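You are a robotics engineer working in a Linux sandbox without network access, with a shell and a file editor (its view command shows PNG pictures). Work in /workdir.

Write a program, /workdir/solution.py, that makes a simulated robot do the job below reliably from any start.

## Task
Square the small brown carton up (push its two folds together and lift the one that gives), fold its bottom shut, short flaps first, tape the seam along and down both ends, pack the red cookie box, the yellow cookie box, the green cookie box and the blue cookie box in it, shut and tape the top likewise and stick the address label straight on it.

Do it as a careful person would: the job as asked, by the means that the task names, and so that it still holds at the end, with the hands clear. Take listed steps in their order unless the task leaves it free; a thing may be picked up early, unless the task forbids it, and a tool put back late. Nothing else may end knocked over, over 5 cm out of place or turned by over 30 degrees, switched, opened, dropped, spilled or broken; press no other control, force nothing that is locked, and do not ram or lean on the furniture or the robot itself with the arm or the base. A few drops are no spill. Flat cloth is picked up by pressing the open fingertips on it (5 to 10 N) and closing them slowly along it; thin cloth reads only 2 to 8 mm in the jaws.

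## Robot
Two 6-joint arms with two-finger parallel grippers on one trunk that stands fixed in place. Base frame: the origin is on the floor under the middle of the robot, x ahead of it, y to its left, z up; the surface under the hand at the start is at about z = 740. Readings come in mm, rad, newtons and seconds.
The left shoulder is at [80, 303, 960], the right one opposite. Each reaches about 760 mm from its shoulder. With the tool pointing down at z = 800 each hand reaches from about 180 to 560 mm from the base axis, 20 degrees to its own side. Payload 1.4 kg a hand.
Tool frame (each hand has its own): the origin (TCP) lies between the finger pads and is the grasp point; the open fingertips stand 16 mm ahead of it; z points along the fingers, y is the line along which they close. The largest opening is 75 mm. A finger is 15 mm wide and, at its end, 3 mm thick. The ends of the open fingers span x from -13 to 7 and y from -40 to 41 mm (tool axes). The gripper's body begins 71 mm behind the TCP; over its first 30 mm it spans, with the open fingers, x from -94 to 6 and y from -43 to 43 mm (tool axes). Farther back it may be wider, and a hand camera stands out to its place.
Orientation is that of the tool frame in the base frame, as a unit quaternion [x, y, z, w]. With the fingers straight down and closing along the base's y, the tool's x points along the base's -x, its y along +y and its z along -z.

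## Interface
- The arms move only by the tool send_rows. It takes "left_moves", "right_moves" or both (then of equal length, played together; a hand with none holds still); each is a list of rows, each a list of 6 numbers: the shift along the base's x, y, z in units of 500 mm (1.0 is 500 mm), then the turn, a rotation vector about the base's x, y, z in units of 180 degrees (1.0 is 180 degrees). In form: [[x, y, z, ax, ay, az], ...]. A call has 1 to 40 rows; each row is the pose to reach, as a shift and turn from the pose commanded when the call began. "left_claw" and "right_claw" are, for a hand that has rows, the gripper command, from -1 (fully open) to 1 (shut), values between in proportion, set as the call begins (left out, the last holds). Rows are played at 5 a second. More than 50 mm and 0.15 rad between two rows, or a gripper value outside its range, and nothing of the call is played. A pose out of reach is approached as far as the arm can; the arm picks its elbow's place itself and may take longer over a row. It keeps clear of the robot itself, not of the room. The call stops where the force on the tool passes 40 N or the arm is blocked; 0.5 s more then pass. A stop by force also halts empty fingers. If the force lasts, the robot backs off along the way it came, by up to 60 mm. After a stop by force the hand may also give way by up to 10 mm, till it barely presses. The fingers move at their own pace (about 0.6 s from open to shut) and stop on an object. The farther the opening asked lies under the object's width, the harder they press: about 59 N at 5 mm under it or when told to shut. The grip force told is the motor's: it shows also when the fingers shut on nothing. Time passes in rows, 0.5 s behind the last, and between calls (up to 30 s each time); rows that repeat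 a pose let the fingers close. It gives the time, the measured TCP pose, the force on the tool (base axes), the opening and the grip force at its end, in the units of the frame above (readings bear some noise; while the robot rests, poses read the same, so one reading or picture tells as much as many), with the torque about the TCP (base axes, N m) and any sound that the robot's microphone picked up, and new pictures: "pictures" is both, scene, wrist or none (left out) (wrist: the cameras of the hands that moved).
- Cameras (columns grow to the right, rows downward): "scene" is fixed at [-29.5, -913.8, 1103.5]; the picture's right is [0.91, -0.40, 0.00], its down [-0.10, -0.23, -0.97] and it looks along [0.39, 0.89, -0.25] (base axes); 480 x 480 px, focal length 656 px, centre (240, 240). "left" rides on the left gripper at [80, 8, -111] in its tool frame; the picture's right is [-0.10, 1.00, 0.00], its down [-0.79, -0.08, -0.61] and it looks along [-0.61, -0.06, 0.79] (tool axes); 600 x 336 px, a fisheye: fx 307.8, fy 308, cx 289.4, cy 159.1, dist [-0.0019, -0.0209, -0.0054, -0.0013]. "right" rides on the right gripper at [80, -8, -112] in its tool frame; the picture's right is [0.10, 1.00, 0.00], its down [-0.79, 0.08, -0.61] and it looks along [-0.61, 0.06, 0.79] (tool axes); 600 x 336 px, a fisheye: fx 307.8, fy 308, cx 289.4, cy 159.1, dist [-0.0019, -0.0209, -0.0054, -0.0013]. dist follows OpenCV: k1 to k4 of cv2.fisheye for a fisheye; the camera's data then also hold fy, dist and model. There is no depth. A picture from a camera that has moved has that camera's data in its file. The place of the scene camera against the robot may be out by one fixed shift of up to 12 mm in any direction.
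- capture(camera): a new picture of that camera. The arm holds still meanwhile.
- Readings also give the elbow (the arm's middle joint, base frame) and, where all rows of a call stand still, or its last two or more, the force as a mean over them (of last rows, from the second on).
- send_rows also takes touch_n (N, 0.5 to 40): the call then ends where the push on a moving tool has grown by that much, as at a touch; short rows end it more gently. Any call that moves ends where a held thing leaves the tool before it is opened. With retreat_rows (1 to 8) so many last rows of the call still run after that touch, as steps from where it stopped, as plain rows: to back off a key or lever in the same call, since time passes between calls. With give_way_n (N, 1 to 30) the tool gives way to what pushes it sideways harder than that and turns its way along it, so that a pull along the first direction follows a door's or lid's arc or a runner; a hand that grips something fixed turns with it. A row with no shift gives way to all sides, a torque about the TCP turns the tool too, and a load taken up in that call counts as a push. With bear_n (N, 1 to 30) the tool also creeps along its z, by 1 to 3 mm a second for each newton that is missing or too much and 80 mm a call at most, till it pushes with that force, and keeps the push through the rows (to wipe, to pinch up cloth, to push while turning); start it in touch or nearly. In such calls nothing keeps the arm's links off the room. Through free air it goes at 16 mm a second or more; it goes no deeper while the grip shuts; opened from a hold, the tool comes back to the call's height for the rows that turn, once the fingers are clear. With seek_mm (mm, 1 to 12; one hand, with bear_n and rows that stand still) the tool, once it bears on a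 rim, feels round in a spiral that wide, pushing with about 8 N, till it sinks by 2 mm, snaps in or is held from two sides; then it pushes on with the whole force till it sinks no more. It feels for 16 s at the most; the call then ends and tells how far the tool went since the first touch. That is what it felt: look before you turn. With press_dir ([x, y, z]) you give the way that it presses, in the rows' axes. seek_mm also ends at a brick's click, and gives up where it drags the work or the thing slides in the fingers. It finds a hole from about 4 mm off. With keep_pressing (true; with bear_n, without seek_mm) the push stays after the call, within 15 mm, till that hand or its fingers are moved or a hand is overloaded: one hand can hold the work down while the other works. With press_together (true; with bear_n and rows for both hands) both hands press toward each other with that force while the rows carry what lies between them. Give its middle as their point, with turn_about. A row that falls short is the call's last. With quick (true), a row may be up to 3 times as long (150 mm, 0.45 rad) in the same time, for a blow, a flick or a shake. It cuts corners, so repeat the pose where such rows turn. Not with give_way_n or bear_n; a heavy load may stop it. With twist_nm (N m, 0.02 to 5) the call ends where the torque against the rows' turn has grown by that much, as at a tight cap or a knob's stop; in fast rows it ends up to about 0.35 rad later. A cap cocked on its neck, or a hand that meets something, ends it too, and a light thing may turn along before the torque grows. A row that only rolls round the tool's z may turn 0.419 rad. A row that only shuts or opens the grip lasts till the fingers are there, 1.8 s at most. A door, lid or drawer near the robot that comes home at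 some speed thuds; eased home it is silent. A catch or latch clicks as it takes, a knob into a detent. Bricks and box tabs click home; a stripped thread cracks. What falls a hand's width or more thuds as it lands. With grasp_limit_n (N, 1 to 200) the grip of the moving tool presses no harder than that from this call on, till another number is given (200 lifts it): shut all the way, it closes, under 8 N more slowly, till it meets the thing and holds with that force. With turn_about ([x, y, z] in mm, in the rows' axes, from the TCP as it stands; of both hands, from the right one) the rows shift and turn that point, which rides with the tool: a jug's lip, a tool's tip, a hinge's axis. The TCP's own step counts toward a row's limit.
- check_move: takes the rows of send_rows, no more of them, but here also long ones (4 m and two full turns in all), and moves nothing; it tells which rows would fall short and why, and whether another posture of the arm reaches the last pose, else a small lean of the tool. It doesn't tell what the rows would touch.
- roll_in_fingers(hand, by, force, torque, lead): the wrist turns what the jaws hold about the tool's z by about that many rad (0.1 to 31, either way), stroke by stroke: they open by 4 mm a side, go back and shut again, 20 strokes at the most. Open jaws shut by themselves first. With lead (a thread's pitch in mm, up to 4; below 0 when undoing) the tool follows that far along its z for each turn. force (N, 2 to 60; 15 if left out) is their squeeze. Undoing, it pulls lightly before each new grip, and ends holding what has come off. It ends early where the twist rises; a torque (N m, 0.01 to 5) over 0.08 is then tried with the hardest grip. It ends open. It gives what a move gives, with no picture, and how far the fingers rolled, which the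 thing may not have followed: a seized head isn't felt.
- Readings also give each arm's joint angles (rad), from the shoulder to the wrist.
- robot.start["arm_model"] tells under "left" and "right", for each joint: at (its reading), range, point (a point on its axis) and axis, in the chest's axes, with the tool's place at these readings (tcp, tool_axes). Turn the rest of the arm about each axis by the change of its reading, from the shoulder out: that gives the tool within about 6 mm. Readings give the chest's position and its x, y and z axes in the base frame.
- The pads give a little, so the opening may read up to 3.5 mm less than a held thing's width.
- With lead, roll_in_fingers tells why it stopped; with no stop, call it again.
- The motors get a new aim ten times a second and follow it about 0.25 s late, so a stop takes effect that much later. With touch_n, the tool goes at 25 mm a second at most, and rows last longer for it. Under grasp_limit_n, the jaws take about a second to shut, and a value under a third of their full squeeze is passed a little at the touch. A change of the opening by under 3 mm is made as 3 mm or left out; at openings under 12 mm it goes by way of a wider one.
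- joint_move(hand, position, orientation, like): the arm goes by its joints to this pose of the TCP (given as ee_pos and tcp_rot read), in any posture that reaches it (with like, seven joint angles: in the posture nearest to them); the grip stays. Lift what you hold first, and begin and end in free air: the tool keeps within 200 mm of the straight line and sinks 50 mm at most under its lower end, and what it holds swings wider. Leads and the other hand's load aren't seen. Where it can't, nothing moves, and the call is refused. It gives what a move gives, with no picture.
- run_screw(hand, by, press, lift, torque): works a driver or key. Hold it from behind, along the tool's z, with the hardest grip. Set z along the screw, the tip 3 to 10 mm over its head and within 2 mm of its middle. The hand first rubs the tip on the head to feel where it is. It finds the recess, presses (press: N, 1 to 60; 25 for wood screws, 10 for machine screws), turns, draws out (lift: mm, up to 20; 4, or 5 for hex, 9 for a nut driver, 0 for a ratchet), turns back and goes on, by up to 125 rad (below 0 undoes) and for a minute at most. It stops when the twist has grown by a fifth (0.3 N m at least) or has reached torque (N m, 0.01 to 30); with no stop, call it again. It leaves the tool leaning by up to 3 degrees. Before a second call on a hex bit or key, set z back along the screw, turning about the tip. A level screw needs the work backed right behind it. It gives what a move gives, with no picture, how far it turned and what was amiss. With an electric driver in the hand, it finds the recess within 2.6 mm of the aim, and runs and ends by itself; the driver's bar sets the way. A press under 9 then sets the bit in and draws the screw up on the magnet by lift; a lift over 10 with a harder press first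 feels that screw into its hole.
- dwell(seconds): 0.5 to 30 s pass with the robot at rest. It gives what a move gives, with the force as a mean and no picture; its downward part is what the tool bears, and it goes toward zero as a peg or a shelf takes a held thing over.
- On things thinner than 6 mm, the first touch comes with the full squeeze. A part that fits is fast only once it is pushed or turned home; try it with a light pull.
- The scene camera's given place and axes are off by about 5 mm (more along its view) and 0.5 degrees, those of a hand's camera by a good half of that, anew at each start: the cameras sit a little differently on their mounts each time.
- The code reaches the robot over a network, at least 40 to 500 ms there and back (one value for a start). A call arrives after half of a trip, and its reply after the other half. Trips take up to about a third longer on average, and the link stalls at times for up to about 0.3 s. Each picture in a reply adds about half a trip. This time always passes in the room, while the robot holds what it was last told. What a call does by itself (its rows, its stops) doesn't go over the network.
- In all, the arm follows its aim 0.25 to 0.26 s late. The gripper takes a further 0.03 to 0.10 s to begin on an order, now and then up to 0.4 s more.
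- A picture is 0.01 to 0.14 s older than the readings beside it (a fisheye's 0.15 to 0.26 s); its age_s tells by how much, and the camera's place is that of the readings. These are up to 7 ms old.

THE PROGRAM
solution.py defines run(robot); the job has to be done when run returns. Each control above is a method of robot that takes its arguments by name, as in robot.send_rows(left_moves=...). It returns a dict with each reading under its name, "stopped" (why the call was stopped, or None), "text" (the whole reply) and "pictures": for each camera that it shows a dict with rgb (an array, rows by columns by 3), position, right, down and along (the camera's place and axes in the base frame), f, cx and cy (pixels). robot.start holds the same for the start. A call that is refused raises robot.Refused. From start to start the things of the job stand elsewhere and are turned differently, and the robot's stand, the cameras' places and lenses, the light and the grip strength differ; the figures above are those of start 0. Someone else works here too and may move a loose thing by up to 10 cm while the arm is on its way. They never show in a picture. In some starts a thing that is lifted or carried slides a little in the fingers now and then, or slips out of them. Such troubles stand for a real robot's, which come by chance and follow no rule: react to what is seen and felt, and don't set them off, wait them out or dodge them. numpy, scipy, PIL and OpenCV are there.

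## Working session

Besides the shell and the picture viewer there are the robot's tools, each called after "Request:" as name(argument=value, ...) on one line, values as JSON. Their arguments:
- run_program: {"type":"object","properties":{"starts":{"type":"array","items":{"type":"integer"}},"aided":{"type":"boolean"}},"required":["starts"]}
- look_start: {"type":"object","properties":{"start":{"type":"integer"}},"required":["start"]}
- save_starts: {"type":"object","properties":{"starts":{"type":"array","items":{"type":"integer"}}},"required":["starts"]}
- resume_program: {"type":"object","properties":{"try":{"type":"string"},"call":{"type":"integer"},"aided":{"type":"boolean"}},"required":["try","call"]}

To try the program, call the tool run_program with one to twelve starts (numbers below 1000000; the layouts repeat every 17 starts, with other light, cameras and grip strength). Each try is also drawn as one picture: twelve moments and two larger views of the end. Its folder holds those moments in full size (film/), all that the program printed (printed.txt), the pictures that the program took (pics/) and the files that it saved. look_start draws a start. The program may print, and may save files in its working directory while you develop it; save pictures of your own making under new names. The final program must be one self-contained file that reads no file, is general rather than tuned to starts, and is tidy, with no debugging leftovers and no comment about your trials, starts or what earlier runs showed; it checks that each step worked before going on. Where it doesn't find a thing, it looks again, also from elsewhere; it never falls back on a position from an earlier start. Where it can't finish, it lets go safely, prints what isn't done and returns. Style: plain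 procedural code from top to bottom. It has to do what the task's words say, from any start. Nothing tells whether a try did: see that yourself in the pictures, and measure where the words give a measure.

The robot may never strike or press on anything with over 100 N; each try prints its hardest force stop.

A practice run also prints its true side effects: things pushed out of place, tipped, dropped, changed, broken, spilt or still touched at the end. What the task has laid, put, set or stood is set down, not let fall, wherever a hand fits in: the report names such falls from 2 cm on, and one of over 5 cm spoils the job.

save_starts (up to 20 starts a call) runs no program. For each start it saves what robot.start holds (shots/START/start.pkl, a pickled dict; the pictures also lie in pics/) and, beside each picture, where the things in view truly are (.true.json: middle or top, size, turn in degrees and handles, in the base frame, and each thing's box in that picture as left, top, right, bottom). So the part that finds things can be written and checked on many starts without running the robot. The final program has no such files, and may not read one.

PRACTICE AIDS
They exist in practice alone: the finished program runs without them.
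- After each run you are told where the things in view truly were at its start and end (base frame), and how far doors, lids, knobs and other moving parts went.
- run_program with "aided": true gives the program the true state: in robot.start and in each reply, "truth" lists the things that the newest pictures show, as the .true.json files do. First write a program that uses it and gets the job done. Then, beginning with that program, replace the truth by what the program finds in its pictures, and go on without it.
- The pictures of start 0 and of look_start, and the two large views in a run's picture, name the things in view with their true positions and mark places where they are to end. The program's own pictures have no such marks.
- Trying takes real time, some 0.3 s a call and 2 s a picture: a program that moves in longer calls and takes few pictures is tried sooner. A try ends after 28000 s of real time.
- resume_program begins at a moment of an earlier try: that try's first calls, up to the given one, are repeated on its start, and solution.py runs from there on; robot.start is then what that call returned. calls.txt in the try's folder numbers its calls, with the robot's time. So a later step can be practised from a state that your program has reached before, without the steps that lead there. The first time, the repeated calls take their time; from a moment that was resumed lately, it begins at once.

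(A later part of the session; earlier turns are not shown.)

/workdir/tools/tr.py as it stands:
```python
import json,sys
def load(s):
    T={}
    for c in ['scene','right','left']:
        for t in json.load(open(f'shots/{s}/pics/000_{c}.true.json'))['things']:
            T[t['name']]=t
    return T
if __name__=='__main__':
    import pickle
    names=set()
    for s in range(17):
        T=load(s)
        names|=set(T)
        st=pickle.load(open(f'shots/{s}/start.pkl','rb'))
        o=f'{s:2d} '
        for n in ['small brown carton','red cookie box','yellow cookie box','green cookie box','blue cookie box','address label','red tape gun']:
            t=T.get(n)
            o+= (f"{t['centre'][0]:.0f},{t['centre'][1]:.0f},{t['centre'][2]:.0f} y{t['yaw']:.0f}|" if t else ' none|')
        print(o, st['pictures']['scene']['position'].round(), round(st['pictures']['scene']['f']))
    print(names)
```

View /workdir/view/a.png

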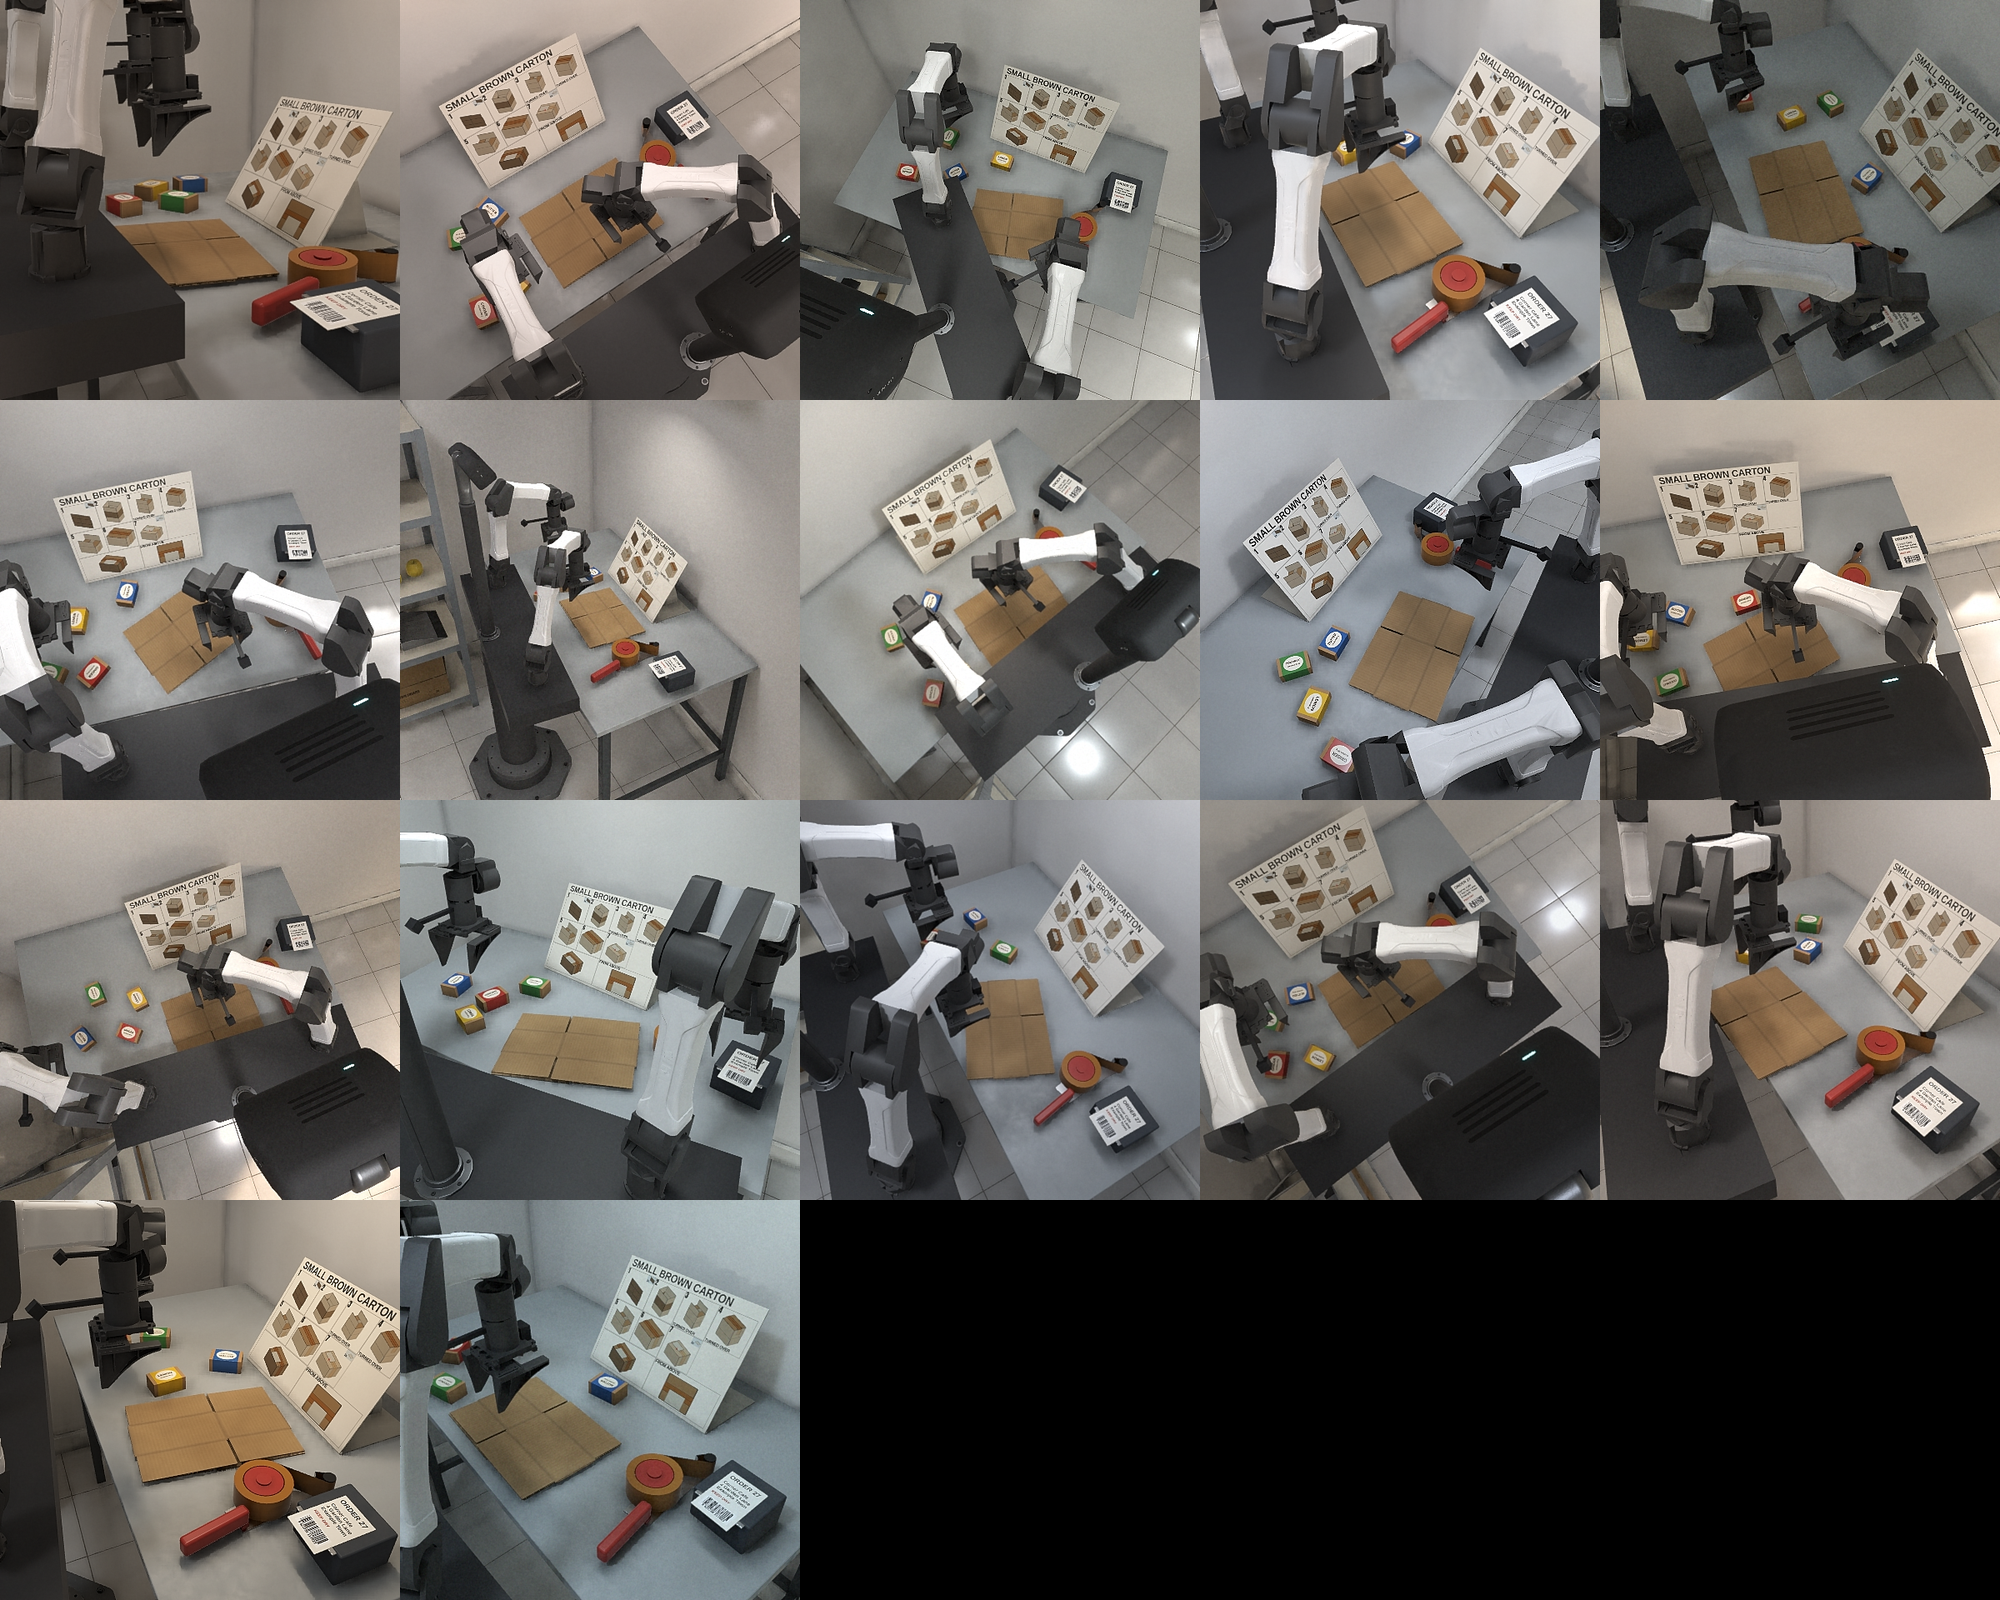

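```bash
cd /workdir; python3 - <<'E'
import pickle,numpy as np,sys
sys.path.insert(0,'tools')
from tr import load
from scipy.spatial.transform import Rotation as R
np.set_printoptions(precision=1,suppress=True,linewidth=160)
# model at zero-ish config
for s in [0,1,2,5]:
  st=pickle.load(open(f'shots/{s}/start.pkl','rb'))
  for h in ['left','right']:
    m=st['arm_model'][h]
    P=np.array(m['point']);A=np.array(m['axis']);q=np.array(m['at']);tcp=np.array(m['tcp']);T=np.array(m['tool_axes'])
    q0=np.array([0,0,0,np.pi/2,0,np.pi/2,0])
    for i in range(7):
        if i==2: continue
        r=R.from_rotvec(A[i]/np.linalg.norm(A[i])*(q0[i]-q[i]))
        for j in range(i+1,7):
            P[j]=P[i]+r.apply(P[j]-P[i]);A[j]=r.apply(A[j])
        tcp=P[i]+r.apply(tcp-P[i]);T=r.apply(T)
    if s==0: print(h,P,A,T)
    print(s,h,tcp,st[h+'_ee_pos'],st[h+'_tcp_rot'],st['chest position'])
for s in range(17):
    T=load(s)
    print(s,{k[19:]:T[k]['centre'] for k in T if k.endswith('wall') or k.endswith('inside') and 0}, T['small brown carton inside']['yaw'], T.get('carton leaflet'),T.get('label feeder'))
E
```

```text
left [[ 60.  300.  -40.9]
 [ 80.  300.    0. ]
 [ 80.  300.    0. ]
 [ 80.  299.9 264. ]
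 [325.  299.9 324. ]
 [399.  300.  363.5]
 [434.3 300.  324. ]] [[ 0.  0. -1.]
 [ 0.  1.  0.]
 [ 0.  0.  0.]
 [ 0.  1. -0.]
 [ 0.  1. -0.]
 [-0.  0.  1.]
 [-1. -0. -0.]] [[-0. -0. -1.]
 [-0.  1.  0.]
 [ 1.  0.  0.]]
0 left [565.3 300.  280.1] [328.4, 352.2, 1005.2] [0.007, 1.0, -0.002, 0.0] [-0.1, -0.0, 959.9]
right [[  60.  -300.   -40.9]
 [  80.  -300.    -0. ]
 [  80.  -300.    -0. ]
 [  80.  -300.   264. ]
 [ 325.  -300.   324. ]
 [ 399.  -300.   363.4]
 [ 434.3 -300.   324. ]] [[ 0.  0.  1.]
 [ 0.  1.  0.]
 [ 0.  0.  0.]
 [ 0.  1.  0.]
 [ 0.  1.  0.]
 [-0. -0. -1.]
 [ 1. -0. -0.]] [[-0.  0. -1.]
 [-0.  1. -0.]
 [ 1. -0. -0.]]
0 right [ 565.3 -300.   280. ] [267.7, -31.2, 956.3] [-0.002, 1.0, -0.003, -0.006] [-0.1, -0.0, 959.9]
1 left [565.3 299.9 279.9] [282.1, 274.6, 1023.5] [0.0, 1.0, -0.004, 0.001] [-0.1, 0.1, 959.9]
1 right [ 565.3 -299.9  279.9] [271.7, -25.4, 955.7] [-0.003, 1.0, -0.001, 0.003] [-0.1, 0.1, 959.9]
2 left [565.3 300.  279.8] [186.7, 626.6, 956.6] [-0.001, 1.0, 0.005, -0.002] [0.1, 0.1, 960.0]
2 right [ 565.2 -300.   280.1] [271.1, 9.2, 956.6] [-0.003, 1.0, 0.003, -0.002] [0.1, 0.1, 960.0]
5 left [565.3 300.1 280. ] [320.9, 385.6, 1014.3] [0.006, 1.0, -0.003, 0.006] [-0.2, 0.1, 960.0]
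5 right [ 565.2 -300.   280. ] [273.2, -20.7, 955.8] [-0.002, 1.0, 0.001, 0.004] [-0.2, 0.1, 960.0]
0 {'back wall': [326.0, -64.0, 750.0], 'right wall': [322.0, -89.0, 744.0], 'left wall': [354.0, 108.0, 748.0]} -99.0 None None
1 {'back wall': [411.0, -63.0, 750.0], 'left wall': [412.0, 112.0, 748.0]} -90.0 None None
2 {'back wall': [366.0, 168.0, 750.0], 'left wall': [216.0, 257.0, 748.0]} -31.0 {'name': 'carton leaflet', 'centre': [567.0, 513.0, 873.0], 'size': [420.0, 193.0, 265.0], 'yaw': -45.0, 'tilt': 0, 'foot_top_z': [740.0, 1005.0], 'box': [165, 158, 411, 404]} None
3 {'back wall': [336.0, -75.0, 750.0], 'left wall': [324.0, 100.0, 748.0], 'right wall': [337.0, -100.0, 744.0]} -86.0 None None
4 {'left wall': [461.0, 55.0, 748.0]} -101.0 None {'name': 'label feeder', 'centre': [473.0, -472.0, 777.0], 'size': [120.0, 118.0, 75.0], 'yaw': -91.0, 'tilt': 0, 'foot_top_z': [740.0, 815.0], 'box': [-41, 146, 9, 216]}
5 {'back wall': [442.0, -16.0, 750.0], 'left wall': [366.0, 141.0, 748.0]} -64.0 None None
6 {'back wall': [441.0, -4.0, 750.0], 'left wall': [432.0, 171.0, 748.0]} -87.0 None None
7 {'back wall': [272.0, -54.0, 750.0], 'left wall': [287.0, 121.0, 748.0]} -95.0 None None
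8 {'left wall': [403.0, -1.0, 748.0], 'back wall': [385.0, 173.0, 750.0], 'right wall': [382.0, 198.0, 744.0]} 96.0 None None
9 {'back wall': [305.0, 8.0, 750.0], 'left wall': [243.0, 172.0, 748.0]} -69.0 None None
10 {'back wall': [271.0, -65.0, 750.0], 'left wall': [259.0, 110.0, 748.0]} -86.0 None None
11 {'left wall': [392.0, 103.0, 748.0]} -77.0 None {'name': 'label feeder', 'centre': [451.0, -424.0, 777.0], 'size': [120.0, 118.0, 75.0], 'yaw': -104.0, 'tilt': 0, 'foot_top_z': [740.0, 815.0], 'box': [-36, 144, 21, 215]}
12 {'back wall': [428.0, -60.0, 750.0], 'left wall': [485.0, 106.0, 748.0]} -109.0 None None
13 {'back wall': [299.0, -124.0, 750.0], 'left wall': [307.0, 51.0, 748.0]} -93.0 None None
14 {'back wall': [328.0, -46.0, 750.0], 'right wall': [332.0, -71.0, 744.0], 'left wall': [299.0, 127.0, 748.0]} -80.0 None None
15 {'right wall': [391.0, -12.0, 744.0], 'back wall': [416.0, -13.0, 750.0]} 178.0 None None
16 {'back wall': [449.0, -66.0, 750.0], 'right wall': [447.0, -92.0, 744.0], 'left wall': [464.0, 108.0, 748.0]} -95.0 None None
```

```bash
cd /workdir; mkdir -p src; cat > src/lib0.py <<'E'
import numpy as np, cv2, time
from scipy.spatial.transform import Rotation as Rot
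np.set_printoptions(precision=1, suppress=True, linewidth=170)
S = {}
def init(robot):
    S['robot'] = robot
    S['last'] = robot.start
    S['cmd'] = {h: meas(h) for h in ('left', 'right')}
def meas(h):
    r = S['last']
    return np.array(r[h + '_ee_pos'], float), Rot.from_quat(r[h + '_tcp_rot']).as_matrix()
def rz(d): return Rot.from_euler('z', d, degrees=True).as_matrix()
def ry(d): return Rot.from_euler('y', d, degrees=True).as_matrix()
def rx(d): return Rot.from_euler('x', d, degrees=True).as_matrix()
DOWN = np.diag([-1., 1, -1])
def ori(yaw=0, pitch=0, roll=0):
    return rz(yaw) @ ry(-pitch) @ rx(roll) @ DOWN
def rv(R): return Rot.from_matrix(R).as_rotvec()
def go(left=None, right=None, step=35, astep=0.12, hold=0, show=True, **kw):
    T = {h: t for h, t in (('left', left), ('right', right)) if t is not None}
    n = 1
    for h, (p, R) in T.items():
        p0, R0 = S['cmd'][h]
        n = max(n, int(np.ceil(np.linalg.norm(np.array(p) - p0) / step)), int(np.ceil(np.linalg.norm(rv(R @ R0.T)) / astep)))
    a = {}
    for h, (p, R) in T.items():
        p0, R0 = S['cmd'][h]
        d = np.r_[(np.array(p) - p0) / 500, rv(R @ R0.T) / np.pi]
        a[h + '_moves'] = [list(map(float, d * min(1, (i + 1) / n))) for i in range(n + hold)]
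        S['cmd'][h] = (np.array(p, float), R)
    r = S['robot'].send_rows(**a, **kw)
    S['last'] = r
    if show:
        for h in T:
            p, R = meas(h)
            print(h[0], 't%.1f' % r['t'], 'cmd', S['cmd'][h][0], 'err', p - S['cmd'][h][0], np.degrees(rv(R @ S['cmd'][h][1].T)), 'F', np.array(r[h + '_ft_force']), 'op', r[h + '_opening'], r['stopped'] or '')
    return r
E
cat > src/p1.py <<'E'
def run(robot):
    init(robot)
    print([m for m in dir(robot) if not m.startswith('_')])
    t=time.time()
    r=go(right=([330,-50,1050],ori(20,30)),left=([330,352,1050],ori(0,0)),pictures='both')
    print(r['text']); print(r.keys())
    r=go(right=([400,-20,1020],ori(20,20)),pictures='wrist')
    r=go(right=([450,-20,960],ori(20,10)),pictures='wrist')
    r=go(right=([450,60,980],ori(30,10)),pictures='wrist')
    r=go(right=([330,-270,960],ori(0,0)),pictures='wrist')
    r=go(right=([330,-270,900],ori(0,-20)),pictures='wrist')
    r=go(right=([450,-270,880],ori(0,-30)),pictures='wrist')
    r=go(right=([520,-270,880],ori(0,-30)),pictures='both')
    print(r.get('truth'))
    r=robot.check_move(right_moves=[[0.3,0,0,0,0,0],[0.9,0,0,0,0,0]]); print(r)
    print(time.time()-t)
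E
cat src/lib0.py src/p1.py > solution.py
```

```text
(no output)
```

Request:
run_program(starts=[0], aided=true)

```text
start 0: the program ran to its end; ended at 11 s after 9 calls; force stops 0; side effects: none; picture: runs/003_start0/film.png
truly, at the start (base frame, mm): small brown carton middle [350.0, 84.0, 741.0], turned -99.0 degrees; red cookie box middle [305.0, 311.0, 759.0], turned -77.0 degrees; small brown carton inside top [306.0, 91.0, 818.0], turned -99.0 degrees; yellow cookie box middle [413.0, 425.0, 759.0], turned -144.0 degrees; green cookie box middle [437.0, 292.0, 759.0], turned -54.0 degrees; blue cookie box middle [534.0, 454.0, 759.0], turned 179.0 degrees; address label middle [371.0, -434.0, 815.0], turned -90.0 degrees; small brown carton back bottom flap middle [239.0, -50.0, 750.0], turned to 0.0 degrees (shut 90.0, open 0.0); small brown carton back wall middle [326.0, -64.0, 750.0], turned to 178.0 degrees (shut 90.0, open 0.0); small brown carton right wall middle [322.0, -89.0, 744.0], turned to 2.0 degrees (shut 90.0, open 0.0); small brown carton front bottom flap middle [263.0, 98.0, 741.0], turned to 0.0 degrees (shut 90.0, open 0.0); small brown carton left bottom flap middle [271.0, 122.0, 748.0], turned to 0.0 degrees (shut 90.0, open 0.0); small brown carton left wall middle [354.0, 108.0, 748.0], turned to 2.0 degrees (shut 90.0, open 0.0); small brown carton back top flap middle [413.0, -78.0, 750.0], turned to 0.0 degrees (shut 90.0, open 0.0); small brown carton right top flap middle [405.0, -103.0, 744.0], turned to -0.0 degrees (shut 90.0, open 0.0); small brown carton front top flap middle [437.0, 70.0, 741.0], turned to 0.0 degrees (shut 90.0, open 0.0)
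truly, at the end (base frame, mm): small brown carton middle [350.0, 84.0, 741.0], turned -99.0 degrees; red cookie box middle [305.0, 311.0, 759.0], turned -77.0 degrees; small brown carton inside top [306.0, 91.0, 818.0], turned -99.0 degrees; yellow cookie box middle [413.0, 425.0, 759.0], turned -144.0 degrees; green cookie box middle [437.0, 292.0, 759.0], turned -54.0 degrees; blue cookie box middle [534.0, 454.0, 759.0], turned 179.0 degrees; address label middle [371.0, -434.0, 815.0], turned -90.0 degrees; label feeder middle [397.0, -434.0, 777.0], turned -90.0 degrees; red tape gun middle [444.0, -260.0, 769.0], turned 20.0 degrees; small brown carton right top flap middle [405.0, -103.0, 744.0], turned to -0.0 degrees (shut 90.0, open 0.0); small brown carton right wall middle [322.0, -89.0, 744.0], turned to 2.0 degrees (shut 90.0, open 0.0); small brown carton back top flap middle [413.0, -78.0, 750.0], turned to 0.0 degrees (shut 90.0, open 0.0); small brown carton back wall middle [326.0, -64.0, 750.0], turned to 178.0 degrees (shut 90.0, open 0.0); small brown carton right bottom flap middle [238.0, -75.0, 744.0], turned to -0.0 degrees (shut 90.0, open 0.0); small brown carton back bottom flap middle [239.0, -50.0, 750.0], turned to 0.0 degrees (shut 90.0, open 0.0); small brown carton left bottom flap middle [271.0, 122.0, 748.0], turned to 0.0 degrees (shut 90.0, open 0.0)
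truly, parts that move: small brown carton back bottom flap turns from 90 (shut) to 0 (open) degrees: 0 at the start, 0 to 0 on the way, 0 at the end; small brown carton back wall turns from 90 (shut) to 0 (open) degrees: 178 at the start, 178 to 178 on the way, 178 at the end; small brown carton right wall turns from 90 (shut) to 0 (open) degrees: 2 at the start, 2 to 2 on the way, 2 at the end; small brown carton front bottom flap turns from 90 (shut) to 0 (open) degrees: 0 at the start, 0 to 0 on the way, 0 at the end; small brown carton left bottom flap turns from 90 (shut) to 0 (open) degrees: 0 at the start, 0 to 0 on the way, 0 at the end; small brown carton left wall turns from 90 (shut) to 0 (open) degrees: 2 at the start, 2 to 2 on the way, 2 at the end; small brown carton back top flap turns from 90 (shut) to 0 (open) degrees: 0 at the start, 0 to 0 on the way, 0 at the end; small brown carton right top flap turns from 90 (shut) to 0 (open) degrees: -0 at the start, -0 to -0 on the way, -0 at the end
': 'yellow cookie box', 'centre': [413.0, 425.0, 759.0], 'size': [84.0, 54.0, 38.0], 'yaw': -144.0, 'tilt': 0, 'foot_top_z': [740.0, 778.0]}, {'name': 'green cookie box', 'centre': [437.0, 292.0, 759.0], 'size': [84.0, 54.0, 38.0], 'yaw': -54.0, 'tilt': 0, 'foot_top_z': [740.0, 778.0]}, {'name': 'blue cookie box', 'centre': [534.0, 454.0, 759.0], 'size': [84.0, 54.0, 38.0], 'yaw': 179.0, 'tilt': 0, 'foot_top_z': [740.0, 778.0]}, {'name': 'address label', 'centre': [371.0, -434.0, 815.0], 'size': [76.0, 114.0, 0.0], 'yaw': -90.0, 'tilt': 0, 'foot_top_z': [814.0, 816.0]}, {'name': 'label feeder', 'centre': [397.0, -434.0, 777.0], 'size': [120.0, 118.0, 75.0], 'yaw': -90.0, 'tilt': 0, 'foot_top_z': [740.0, 815.0]}, {'name': 'red tape gun', 'centre': [444.0, -260.0, 769.0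], 'size': [307.0, 125.0, 58.0], 'yaw': 20.0, 'tilt': 0, 'foot_top_z': [740.0, 798.0], 'handles': [[362.0, -308.0, 769.0]]}, {'name': 'small brown carton right top flap', 'centre': [405.0, -103.0, 744.0], 'handles': [[435.0, -107.0, 744.0]], 'moves': 'turns', 'axis': [-0.16, -0.99, 0.03], 'pivot': [368.0, -97.0, 744.0], 'now': -0.0, 'shut_open': [90.0, 0.0]}, {'name': 'small brown carton right wall', 'centre': [322.0, -89.0, 744.0], 'moves': 'turns', 'axis': [-0.99, 0.16, 0.0], 'pivot': [334.0, -15.0, 743.0], 'now': 2.0, 'shut_open': [90.0, 0.0]}, {'name': 'small brown carton back top flap', 'centre': [413.0, -78.0, 750.0], 'handles': [[442.0, -83.0, 750.0]], 'moves': 'turns', 'axis': [0.16, 0.99, 0.0], 'pivot': [375.0, -72.0, 750.0], 'now': 0.0, 'shut_open': [90.0, 0.0]}, {'name': 'small brown carton back wall', 'centre': [326.0, -64.0, 750.0], 'moves': 'turns', 'axis': [-0.99, 0.16, 0.0], 'pivot': [310.0, -163.0, 748.0], 'now': 178.0, 'shut_open': [90.0, 0.0]}, {'name': 'small brown carton right bottom flap', 'centre': [238.0, -75.0, 744.0], 'handles': [[213.0, -47.0, 743.0]], 'moves': 'turns', 'axis': [0.16, 0.99, -0.03], 'pivot': [276.0, -82.0, 744.0], 'now': -0.0, 'shut_open': [90.0, 0.0]}, {'name': 'small brown carton back bottom flap', 'centre': [239.0, -50.0, 750.0], 'handles': [[205.0, -77.0, 750.0]], 'moves': 'turns', 'axis': [-0.16, -0.99, 0.0], 'pivot': [277.0, -56.0, 750.0], 'now': 0.0, 'shut_open': [90.0, 0.0]}, {'name': 'small brown carton left bottom flap', 'centre': [271.0, 122.0, 748.0], 'handles': [[237.0, 103.0, 748.0]], 'moves': 'turns', 'axis': [-0.16, -0.99, 0.03], 'pivot': [308.0, 116.0, 748.0], 'now': 0.0, 'shut_open': [90.0, 0.0]}], 'pictures': {}}
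11.211386680603027
```

```bash
cd /workdir; ls runs/003_start0 runs/003_start0/pics runs/003_start0/film; cut -c1-420 runs/003_start0/printed.txt | head -60; cat runs/003_start0/calls.txt | cut -c1-200; cat > tools/mont.py <<'E'
import sys
from PIL import Image
def mont(files,out,cols=2,scale=1.0):
    ims=[Image.open(f).convert('RGB') for f in files]
    ims=[i.resize((int(i.width*scale),int(i.height*scale)),Image.LANCZOS) for i in ims]
    w=max(i.width for i in ims);h=max(i.height for i in ims)
    rows=(len(ims)+cols-1)//cols
    a=Image.new('RGB',(w*cols,h*rows))
    for k,i in enumerate(ims): a.paste(i,(w*(k%cols),h*(k//cols)))
    a.save(out)
if __name__=='__main__':
    mont(sys.argv[4:],sys.argv[1],int(sys.argv[2]),float(sys.argv[3]))
E
python3 tools/mont.py view/a.png 2 1.5 runs/003_start0/pics/*right.png
```

```text
runs/003_start0:
calls.txt
film
film.png
pics
printed.txt
solution.py

runs/003_start0/film:
00_0s.png
01_0s.png
02_1s.png
03_1s.png
04_1s.png
05_7s.png
06_7s.png
07_10s.png
08_10s.png
09_10s.png
10_11s.png
11_11s.png

runs/003_start0/pics:
000_left.json
000_left.png
000_right.json
000_right.png
000_scene.json
000_scene.png
001_left.json
001_left.png
001_right.json
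001_right.png
001_scene.json
001_scene.png
002_right.json
002_right.png
003_right.json
003_right.png
004_right.json
004_right.png
005_right.json
005_right.png
007_right.json
007_right.png
008_right.json
008_right.png
009_right.json
009_right.png
009_scene.json
009_scene.png
['Refused', 'start']
l t1.4 cmd [ 330.  352. 1050.] err [ -2.3  -0.3 -20.8] [-0.3 -0.3 -0.7] F [-2.7 -0.2 -1.7] op 75.0 
r t1.4 cmd [ 330.  -50. 1050.] err [-22.5   5.1 -38.3] [-2.9 11.5 -6.8] F [ 0.2 -0.4 -0.8] op 75.0 
t: 1.4
left_ee_pos: [327.7, 351.7, 1029.2]
left_tcp_rot: [0.006, 1.0, -0.003, 0.003]
left_ft_force: [-2.7, -0.2, -1.7]
left_torque: [-0.02, 0.01, -0.02]
left_opening: 75.0
left_grasp_force: 0.1
left_joint angles: [-0.166, 0.182, 0.0, 1.429, 1.527, 1.566, -0.178]
left_elbow: [126.8, 311.1, 1220.1]
left hand out of reach, approached as far as the arm can: row 4 (row 4: joint 4 at its end (1 is at the shoulder); short by 5.0 mm and 0.0 rad)
right_ee_pos: [307.5, -44.9, 1011.7]
right_tcp_rot: [-0.112, 0.981, 0.022, 0.156]
right_ft_force: [0.2, -0.4, -0.8]
right_torque: [-0.03, 0.02, -0.01]
right_opening: 75.0
right_grasp_force: 0.2
right_joint angles: [0.813, 0.218, 0.0, 1.445, 1.208, 1.737, 0.562]
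right_elbow: [113.0, -244.2, 1218.1]
left joints allow a turn about the tool's z of: [1.92, -2.269]
right joints allow a turn about the tool's z of: [1.396, -2.793]
chest position: [-0.1, -0.0, 959.9]
chest axes: [[1.0, 0.0, 0.0], [0.0, 1.0, 0.0], [0.0, 0.0, 1.0]]
dict_keys(['stopped', 'text', 't', 'left_ee_pos', 'left_tcp_rot', 'left_ft_force', 'left_torque', 'left_opening', 'left_grasp_force', 'left_joint angles', 'left_elbow', 'left hand out of reach, approached as far as the arm can', 'right_ee_pos', 'right_tcp_rot', 'right_ft_force', 'right_torque', 'right_opening', 'right_grasp_force', 'right_joint angles', 'right_elbow', "left joints allow a turn about the tool's z of",
r t2.6 cmd [ 400.  -20. 1020.] err [-22.6   6.4 -26.1] [-3.   8.9 -6.9] F [-2.9 -2.4 -1.2] op 75.0 
r t3.6 cmd [450. -20. 960.] err [-55.1   5.7   7.1] [-1.7  3.  -6.7] F [-3.5 -3.  -0.8] op 75.0 
r t4.4 cmd [450.  60. 980.] err [-54.2 -72.3 -11. ] [ -1.5   2.8 -16.6] F [-4.2 -3.  -2.2] op 75.0 
r t7.2 cmd [ 330. -270.  960.] err [-50.  -69.1 -14.2] [ -2.4   3.2 -16.3] F [1.  0.2 0.7] op 75.0 
r t8.4 cmd [ 330. -270.  900.] err [-56.6 -70.8 -12.8] [ -7.5   3.3 -14.3] F [-0.9  0.5  0.1] op 75.0 
r t9.6 cmd [ 450. -270.  880.] err [-97.3 -70.7  -5.7] [ -9.6  -0.5 -13. ] F [-4.   0.1  0.4] op 75.0 
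r t10.4 cmd [ 520. -270.  880.] err [-163.7  -71.3   -7.5] [ -9.6  -0.6 -13. ] F [-3.7  1.1  0.6] op 75.0 
[{'name': 'small brown carton', 'centre': [350.0, 84.0, 741.0], 'size': [200.0, 100.0, 3.0], 'yaw': -99.0, 'tilt': 0, 'foot_top_z': [740.0, 743.0]}, {'name': 'red cookie box', 'centre': [305.0, 311.0, 759.0], 'size': [84.0, 54.0, 38.0], 'yaw': -77.0, 'tilt': 0, 'foot_top_z': [740.0, 778.0]}, {'name': 'small brown carton inside', 'top': [306.0, 91.0, 818.0], 'size': [188.0, 138.0], 'yaw': -99.0}, {'name': 'yellow cook
{'stopped': None, 'text': 'right hand would fall short: row 1, 2 (row 1: joint 4 at its end (1 is at the shoulder); short by 148.0 mm and 0.0 rad; no clear posture reaches the last pose from here)', 'right hand would fall short': 'row 1, 2 (row 1: joint 4 at its end (1 is at the shoulder); short by 148.0 mm and 0.0 rad; no clear posture reaches the last pose from here)', 'truth': [{'name': 'small brown carton', 'cent
11.211386680603027
1 1.4 s send_rows
2 2.6 s send_rows
3 3.6 s send_rows
4 4.4 s send_rows
5 7.2 s send_rows
6 8.4 s send_rows
7 9.6 s send_rows
8 10.4 s send_rows
9 10.6 s check_move
```

View /workdir/view/a.png

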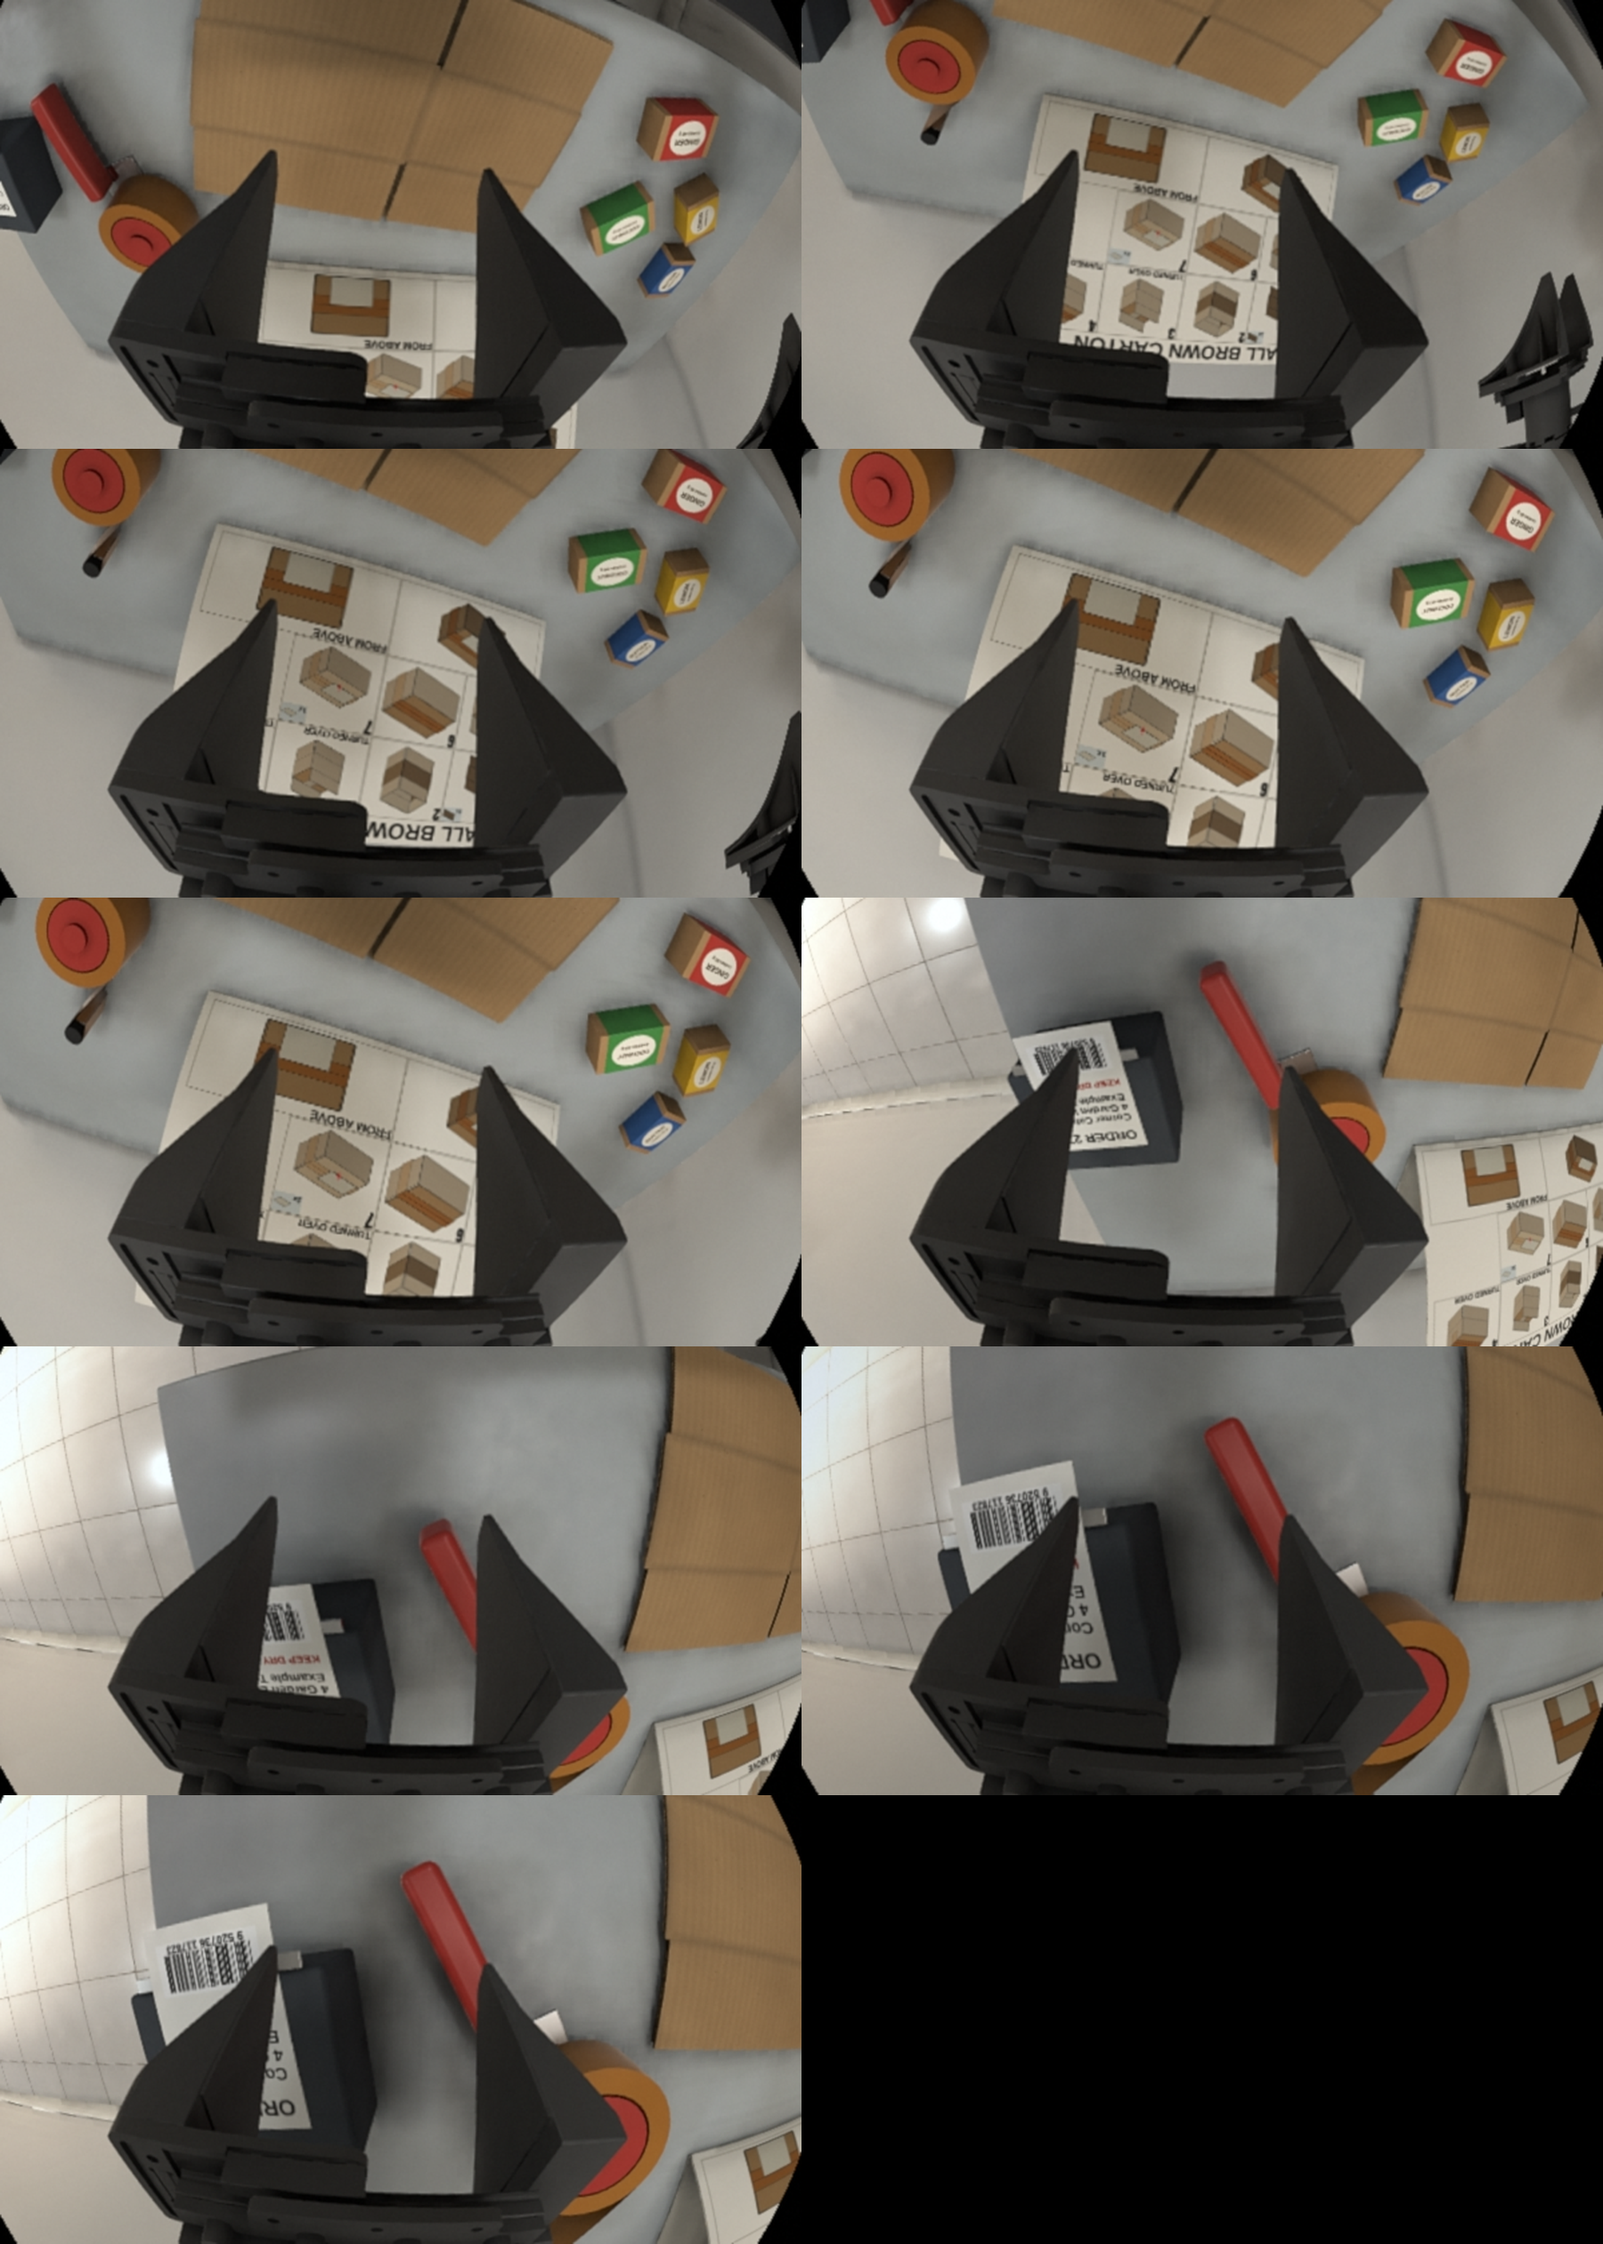

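```bash
cd /workdir; cat > tools/camfit.py <<'E'
import json,pickle,numpy as np,cv2
from scipy.spatial.transform import Rotation as Rot
from scipy.optimize import least_squares
np.set_printoptions(precision=1,suppress=True,linewidth=170)
def proj(cam,P,R=None,p=None):
    R=np.array([cam['right'],cam['down'],cam['along']]).T if R is None else R
    p=np.array(cam['position']) if p is None else p
    X=(P-p)@R
    if 'dist' in cam:
        r=np.hypot(X[:,0],X[:,1]); th=np.arctan2(r,X[:,2]); k=cam['dist']
        d=th*(1+k[0]*th**2+k[1]*th**4+k[2]*th**6+k[3]*th**8)
        return np.c_[cam['cx']+cam['f']*d*X[:,0]/r,cam['cy']+cam['fy']*d*X[:,1]/r]
    return np.c_[cam['cx']+cam['f']*X[:,0]/X[:,2],cam['cy']+cam['f']*X[:,1]/X[:,2]]
def corners(t):
    s=np.array(t['size'])/2
    c=np.array([[a,b,d] for a in(-1,1) for b in (-1,1) for d in (-1,1)])*s
    return Rot.from_euler('z',t['yaw'],degrees=True).apply(c)+t['centre']
if __name__=='__main__':
  for s in range(17):
    st=pickle.load(open(f'shots/{s}/start.pkl','rb'))
    for h in ['left','right','scene']:
        cam=st['pictures'][h]
        T=[t for t in json.load(open(f'shots/{s}/pics/000_{h}.true.json'))['things'] if 'box' in t and 'size' in t and ('cookie' in t['name'] or t['name'] in('small brown carton','address label'))]
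        T=[t for t in T if min(t['box'])>-20]
        if len(T)<3: continue
        R0=np.array([cam['right'],cam['down'],cam['along']]).T;p0=np.array(cam['position'])
        c=np.array(st[h+'_ee_pos']) if h!='scene' else p0
        def f(x):
            r=Rot.from_rotvec(np.radians(x[3:])).as_matrix()
            o=[]
            for t in T:
                u=proj(cam,corners(t),r@R0,c+x[:3]+r@(p0-c))
                o+=list(np.r_[u.min(0),u.max(0)]-t['box'])
            return np.r_[o,x[:3]/30]
        r=least_squares(f,np.zeros(6))
        print(s,h,len(T),'rms0 %.1f rms %.2f'%(np.sqrt(np.mean(f(np.zeros(6))**2)),np.sqrt(np.mean(r.fun**2))),r.x[:3],r.x[3:])
E
python3 tools/camfit.py
```

```text
0 left 4 rms0 7.5 rms 3.55 [ 22.7 -12.2  20. ] [1.6 3.2 1.6]
0 right 4 rms0 18.3 rms 2.05 [  1.9  28.2 -26.2] [ 5.7 -5.1 -0.2]
0 scene 5 rms0 3.9 rms 0.90 [-19.1 -17.   19. ] [-1.  -0.  -0.1]
1 left 6 rms0 8.2 rms 5.89 [ 22.6 -18.5  27.6] [0.8 6.  3.5]
1 right 4 rms0 3.9 rms 1.62 [ 7.   5.6 -5.4] [-0.2 -0.1  1.1]
1 scene 5 rms0 10.2 rms 8.31 [259.   36.2  59.3] [-0.5 10.8 -1.3]
2 left 3 rms0 8.8 rms 4.08 [ -1.1 -18.7   5.5] [ 0.3 -0.7  2. ]
2 right 3 rms0 6.3 rms 3.63 [ 32.8 -39.5 -23.2] [ 3.5 -2.5  5. ]
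2 scene 5 rms0 3.7 rms 1.74 [-11.  -37.5 -18.6] [ 1.4 -0.4  0.7]
3 left 5 rms0 8.9 rms 2.52 [ 2.7 27.3 -7.3] [-6.7 -2.9  0.1]
3 right 5 rms0 13.6 rms 3.10 [ 1.9 -1.  -5.8] [-2.6 -3.2 -2.9]
3 scene 3 rms0 5.1 rms 3.20 [-12.1   4.3 -16.1] [-0.4 -0.9 -0.4]
4 left 5 rms0 9.8 rms 6.35 [13.6  2.7 26.3] [-1.5  6.5  3.5]
4 right 5 rms0 5.8 rms 2.59 [ 2.5 -1.6 -3.5] [-0.7  0.9 -1.3]
4 scene 5 rms0 4.3 rms 3.50 [38.1 71.1 64. ] [-3.9  3.4 -1.3]
5 left 6 rms0 13.8 rms 10.38 [ 4.5 -4.6 13.8] [-2.7  4.2  2.3]
5 right 4 rms0 6.7 rms 1.35 [ 5.9 11.7  1.6] [-1.7  3.1  0.7]
5 scene 5 rms0 2.6 rms 1.96 [ 26.9 -85.4  34.5] [3.5 1.9 1.4]
6 left 3 rms0 10.2 rms 3.72 [ -4.6  33.9 -16.7] [-9.8 -4.1 -0.3]
6 right 5 rms0 8.0 rms 2.10 [ 0.6  9.9 -8.6] [-3.2 -1.  -0.5]
6 scene 4 rms0 4.6 rms 3.97 [-26.2 -30.  -50.4] [ 1.1 -1.1  0.3]
7 left 5 rms0 8.6 rms 6.11 [22.9 -1.4 46.1] [ 2.   8.6 -0.1]
7 right 5 rms0 10.5 rms 8.30 [-2.1 -2.5 -6.3] [-0.6 -2.4 -1.5]
7 scene 4 rms0 2.4 rms 1.61 [ 18.6  10.2 -13.8] [-0.1  0.4 -0.3]
8 left 4 rms0 9.4 rms 6.16 [-10.5  -2.5  51.6] [ 2.6  1.3 -2.3]
8 right 4 rms0 11.0 rms 2.96 [ 12.8 -21.6  -3.7] [-1.5  2.  -0.7]
8 scene 5 rms0 6.3 rms 2.41 [-35.6 -37.2  52.1] [2.9 0.  1. ]
9 left 3 rms0 3.0 rms 0.61 [ -9.3   3.  -15.7] [ 0.7 -4.1  0. ]
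9 right 5 rms0 14.8 rms 5.44 [-10.4  20.9  -8.8] [ 1.3 -5.4 -4.3]
9 scene 5 rms0 3.5 rms 1.24 [-15.8 -16.6  -6.2] [ 1.  -0.2 -0.1]
10 left 6 rms0 18.9 rms 10.22 [75.8 20.  68.1] [-5.3 17.3 -4.1]
10 right 5 rms0 4.5 rms 1.86 [ 8.6  9.2 -2.1] [0.4 1.6 0.8]
10 scene 5 rms0 1.0 rms 0.20 [ 2.1 -4.4 -0.2] [ 0.4  0.2 -0.1]
11 left 5 rms0 9.1 rms 5.43 [18.3 32.  35.2] [-5.8  6.5  1.2]
11 right 5 rms0 3.7 rms 1.41 [ 5.   4.9 -0.8] [ 0.8  3.2 -1.3]
11 scene 5 rms0 2.9 rms 0.31 [-0.3  3.4 -3.1] [-0.5  0.  -0.3]
12 left 5 rms0 8.1 rms 3.68 [-11.    5.9  -2. ] [-0.7 -4.8 -0.7]
12 right 5 rms0 5.8 rms 5.06 [ 16.1 -45.9   9.8] [3.  2.6 3. ]
12 scene 4 rms0 4.3 rms 1.34 [-21.2  -8.6 -21. ] [-0.1 -1.5 -0.1]
13 left 4 rms0 14.3 rms 8.07 [18.2 11.  12.7] [-1.5  4.8 -6.4]
13 right 4 rms0 10.8 rms 5.60 [-35.7  21.6 -15.5] [ 1.  -6.9 -0.5]
13 scene 5 rms0 3.7 rms 2.68 [-26.2 -64.1  -1.7] [ 3.4 -1.5  1. ]
14 left 4 rms0 7.4 rms 3.91 [ 0.8 -0.  15. ] [0.2 3.3 2.8]
14 right 4 rms0 7.9 rms 4.11 [ -0.1 -14.    8.4] [ 3.4  2.5 -0.2]
14 scene 4 rms0 7.0 rms 5.31 [ -3.    1.2 -41.8] [ 0.7 -0.7 -0.4]
15 left 5 rms0 3.9 rms 2.41 [-6.7  3.6 -2.1] [-0.3 -0.7  0.6]
15 right 4 rms0 10.5 rms 2.03 [12.7 -3.7  4.3] [-3.1  4.3  1.1]
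15 scene 5 rms0 8.6 rms 6.42 [-31.5 -15.6 -11.4] [ 0.1 -2.7  1.2]
16 left 5 rms0 13.9 rms 10.42 [  5.7 -33.8  59.6] [6.3 4.5 1.8]
16 right 5 rms0 6.3 rms 1.81 [-1.1  3.9  7.5] [-0.   0.2 -2.3]
16 scene 4 rms0 2.4 rms 1.18 [-5.2  1.9  8.7] [-0.3  0.3 -0. ]
```

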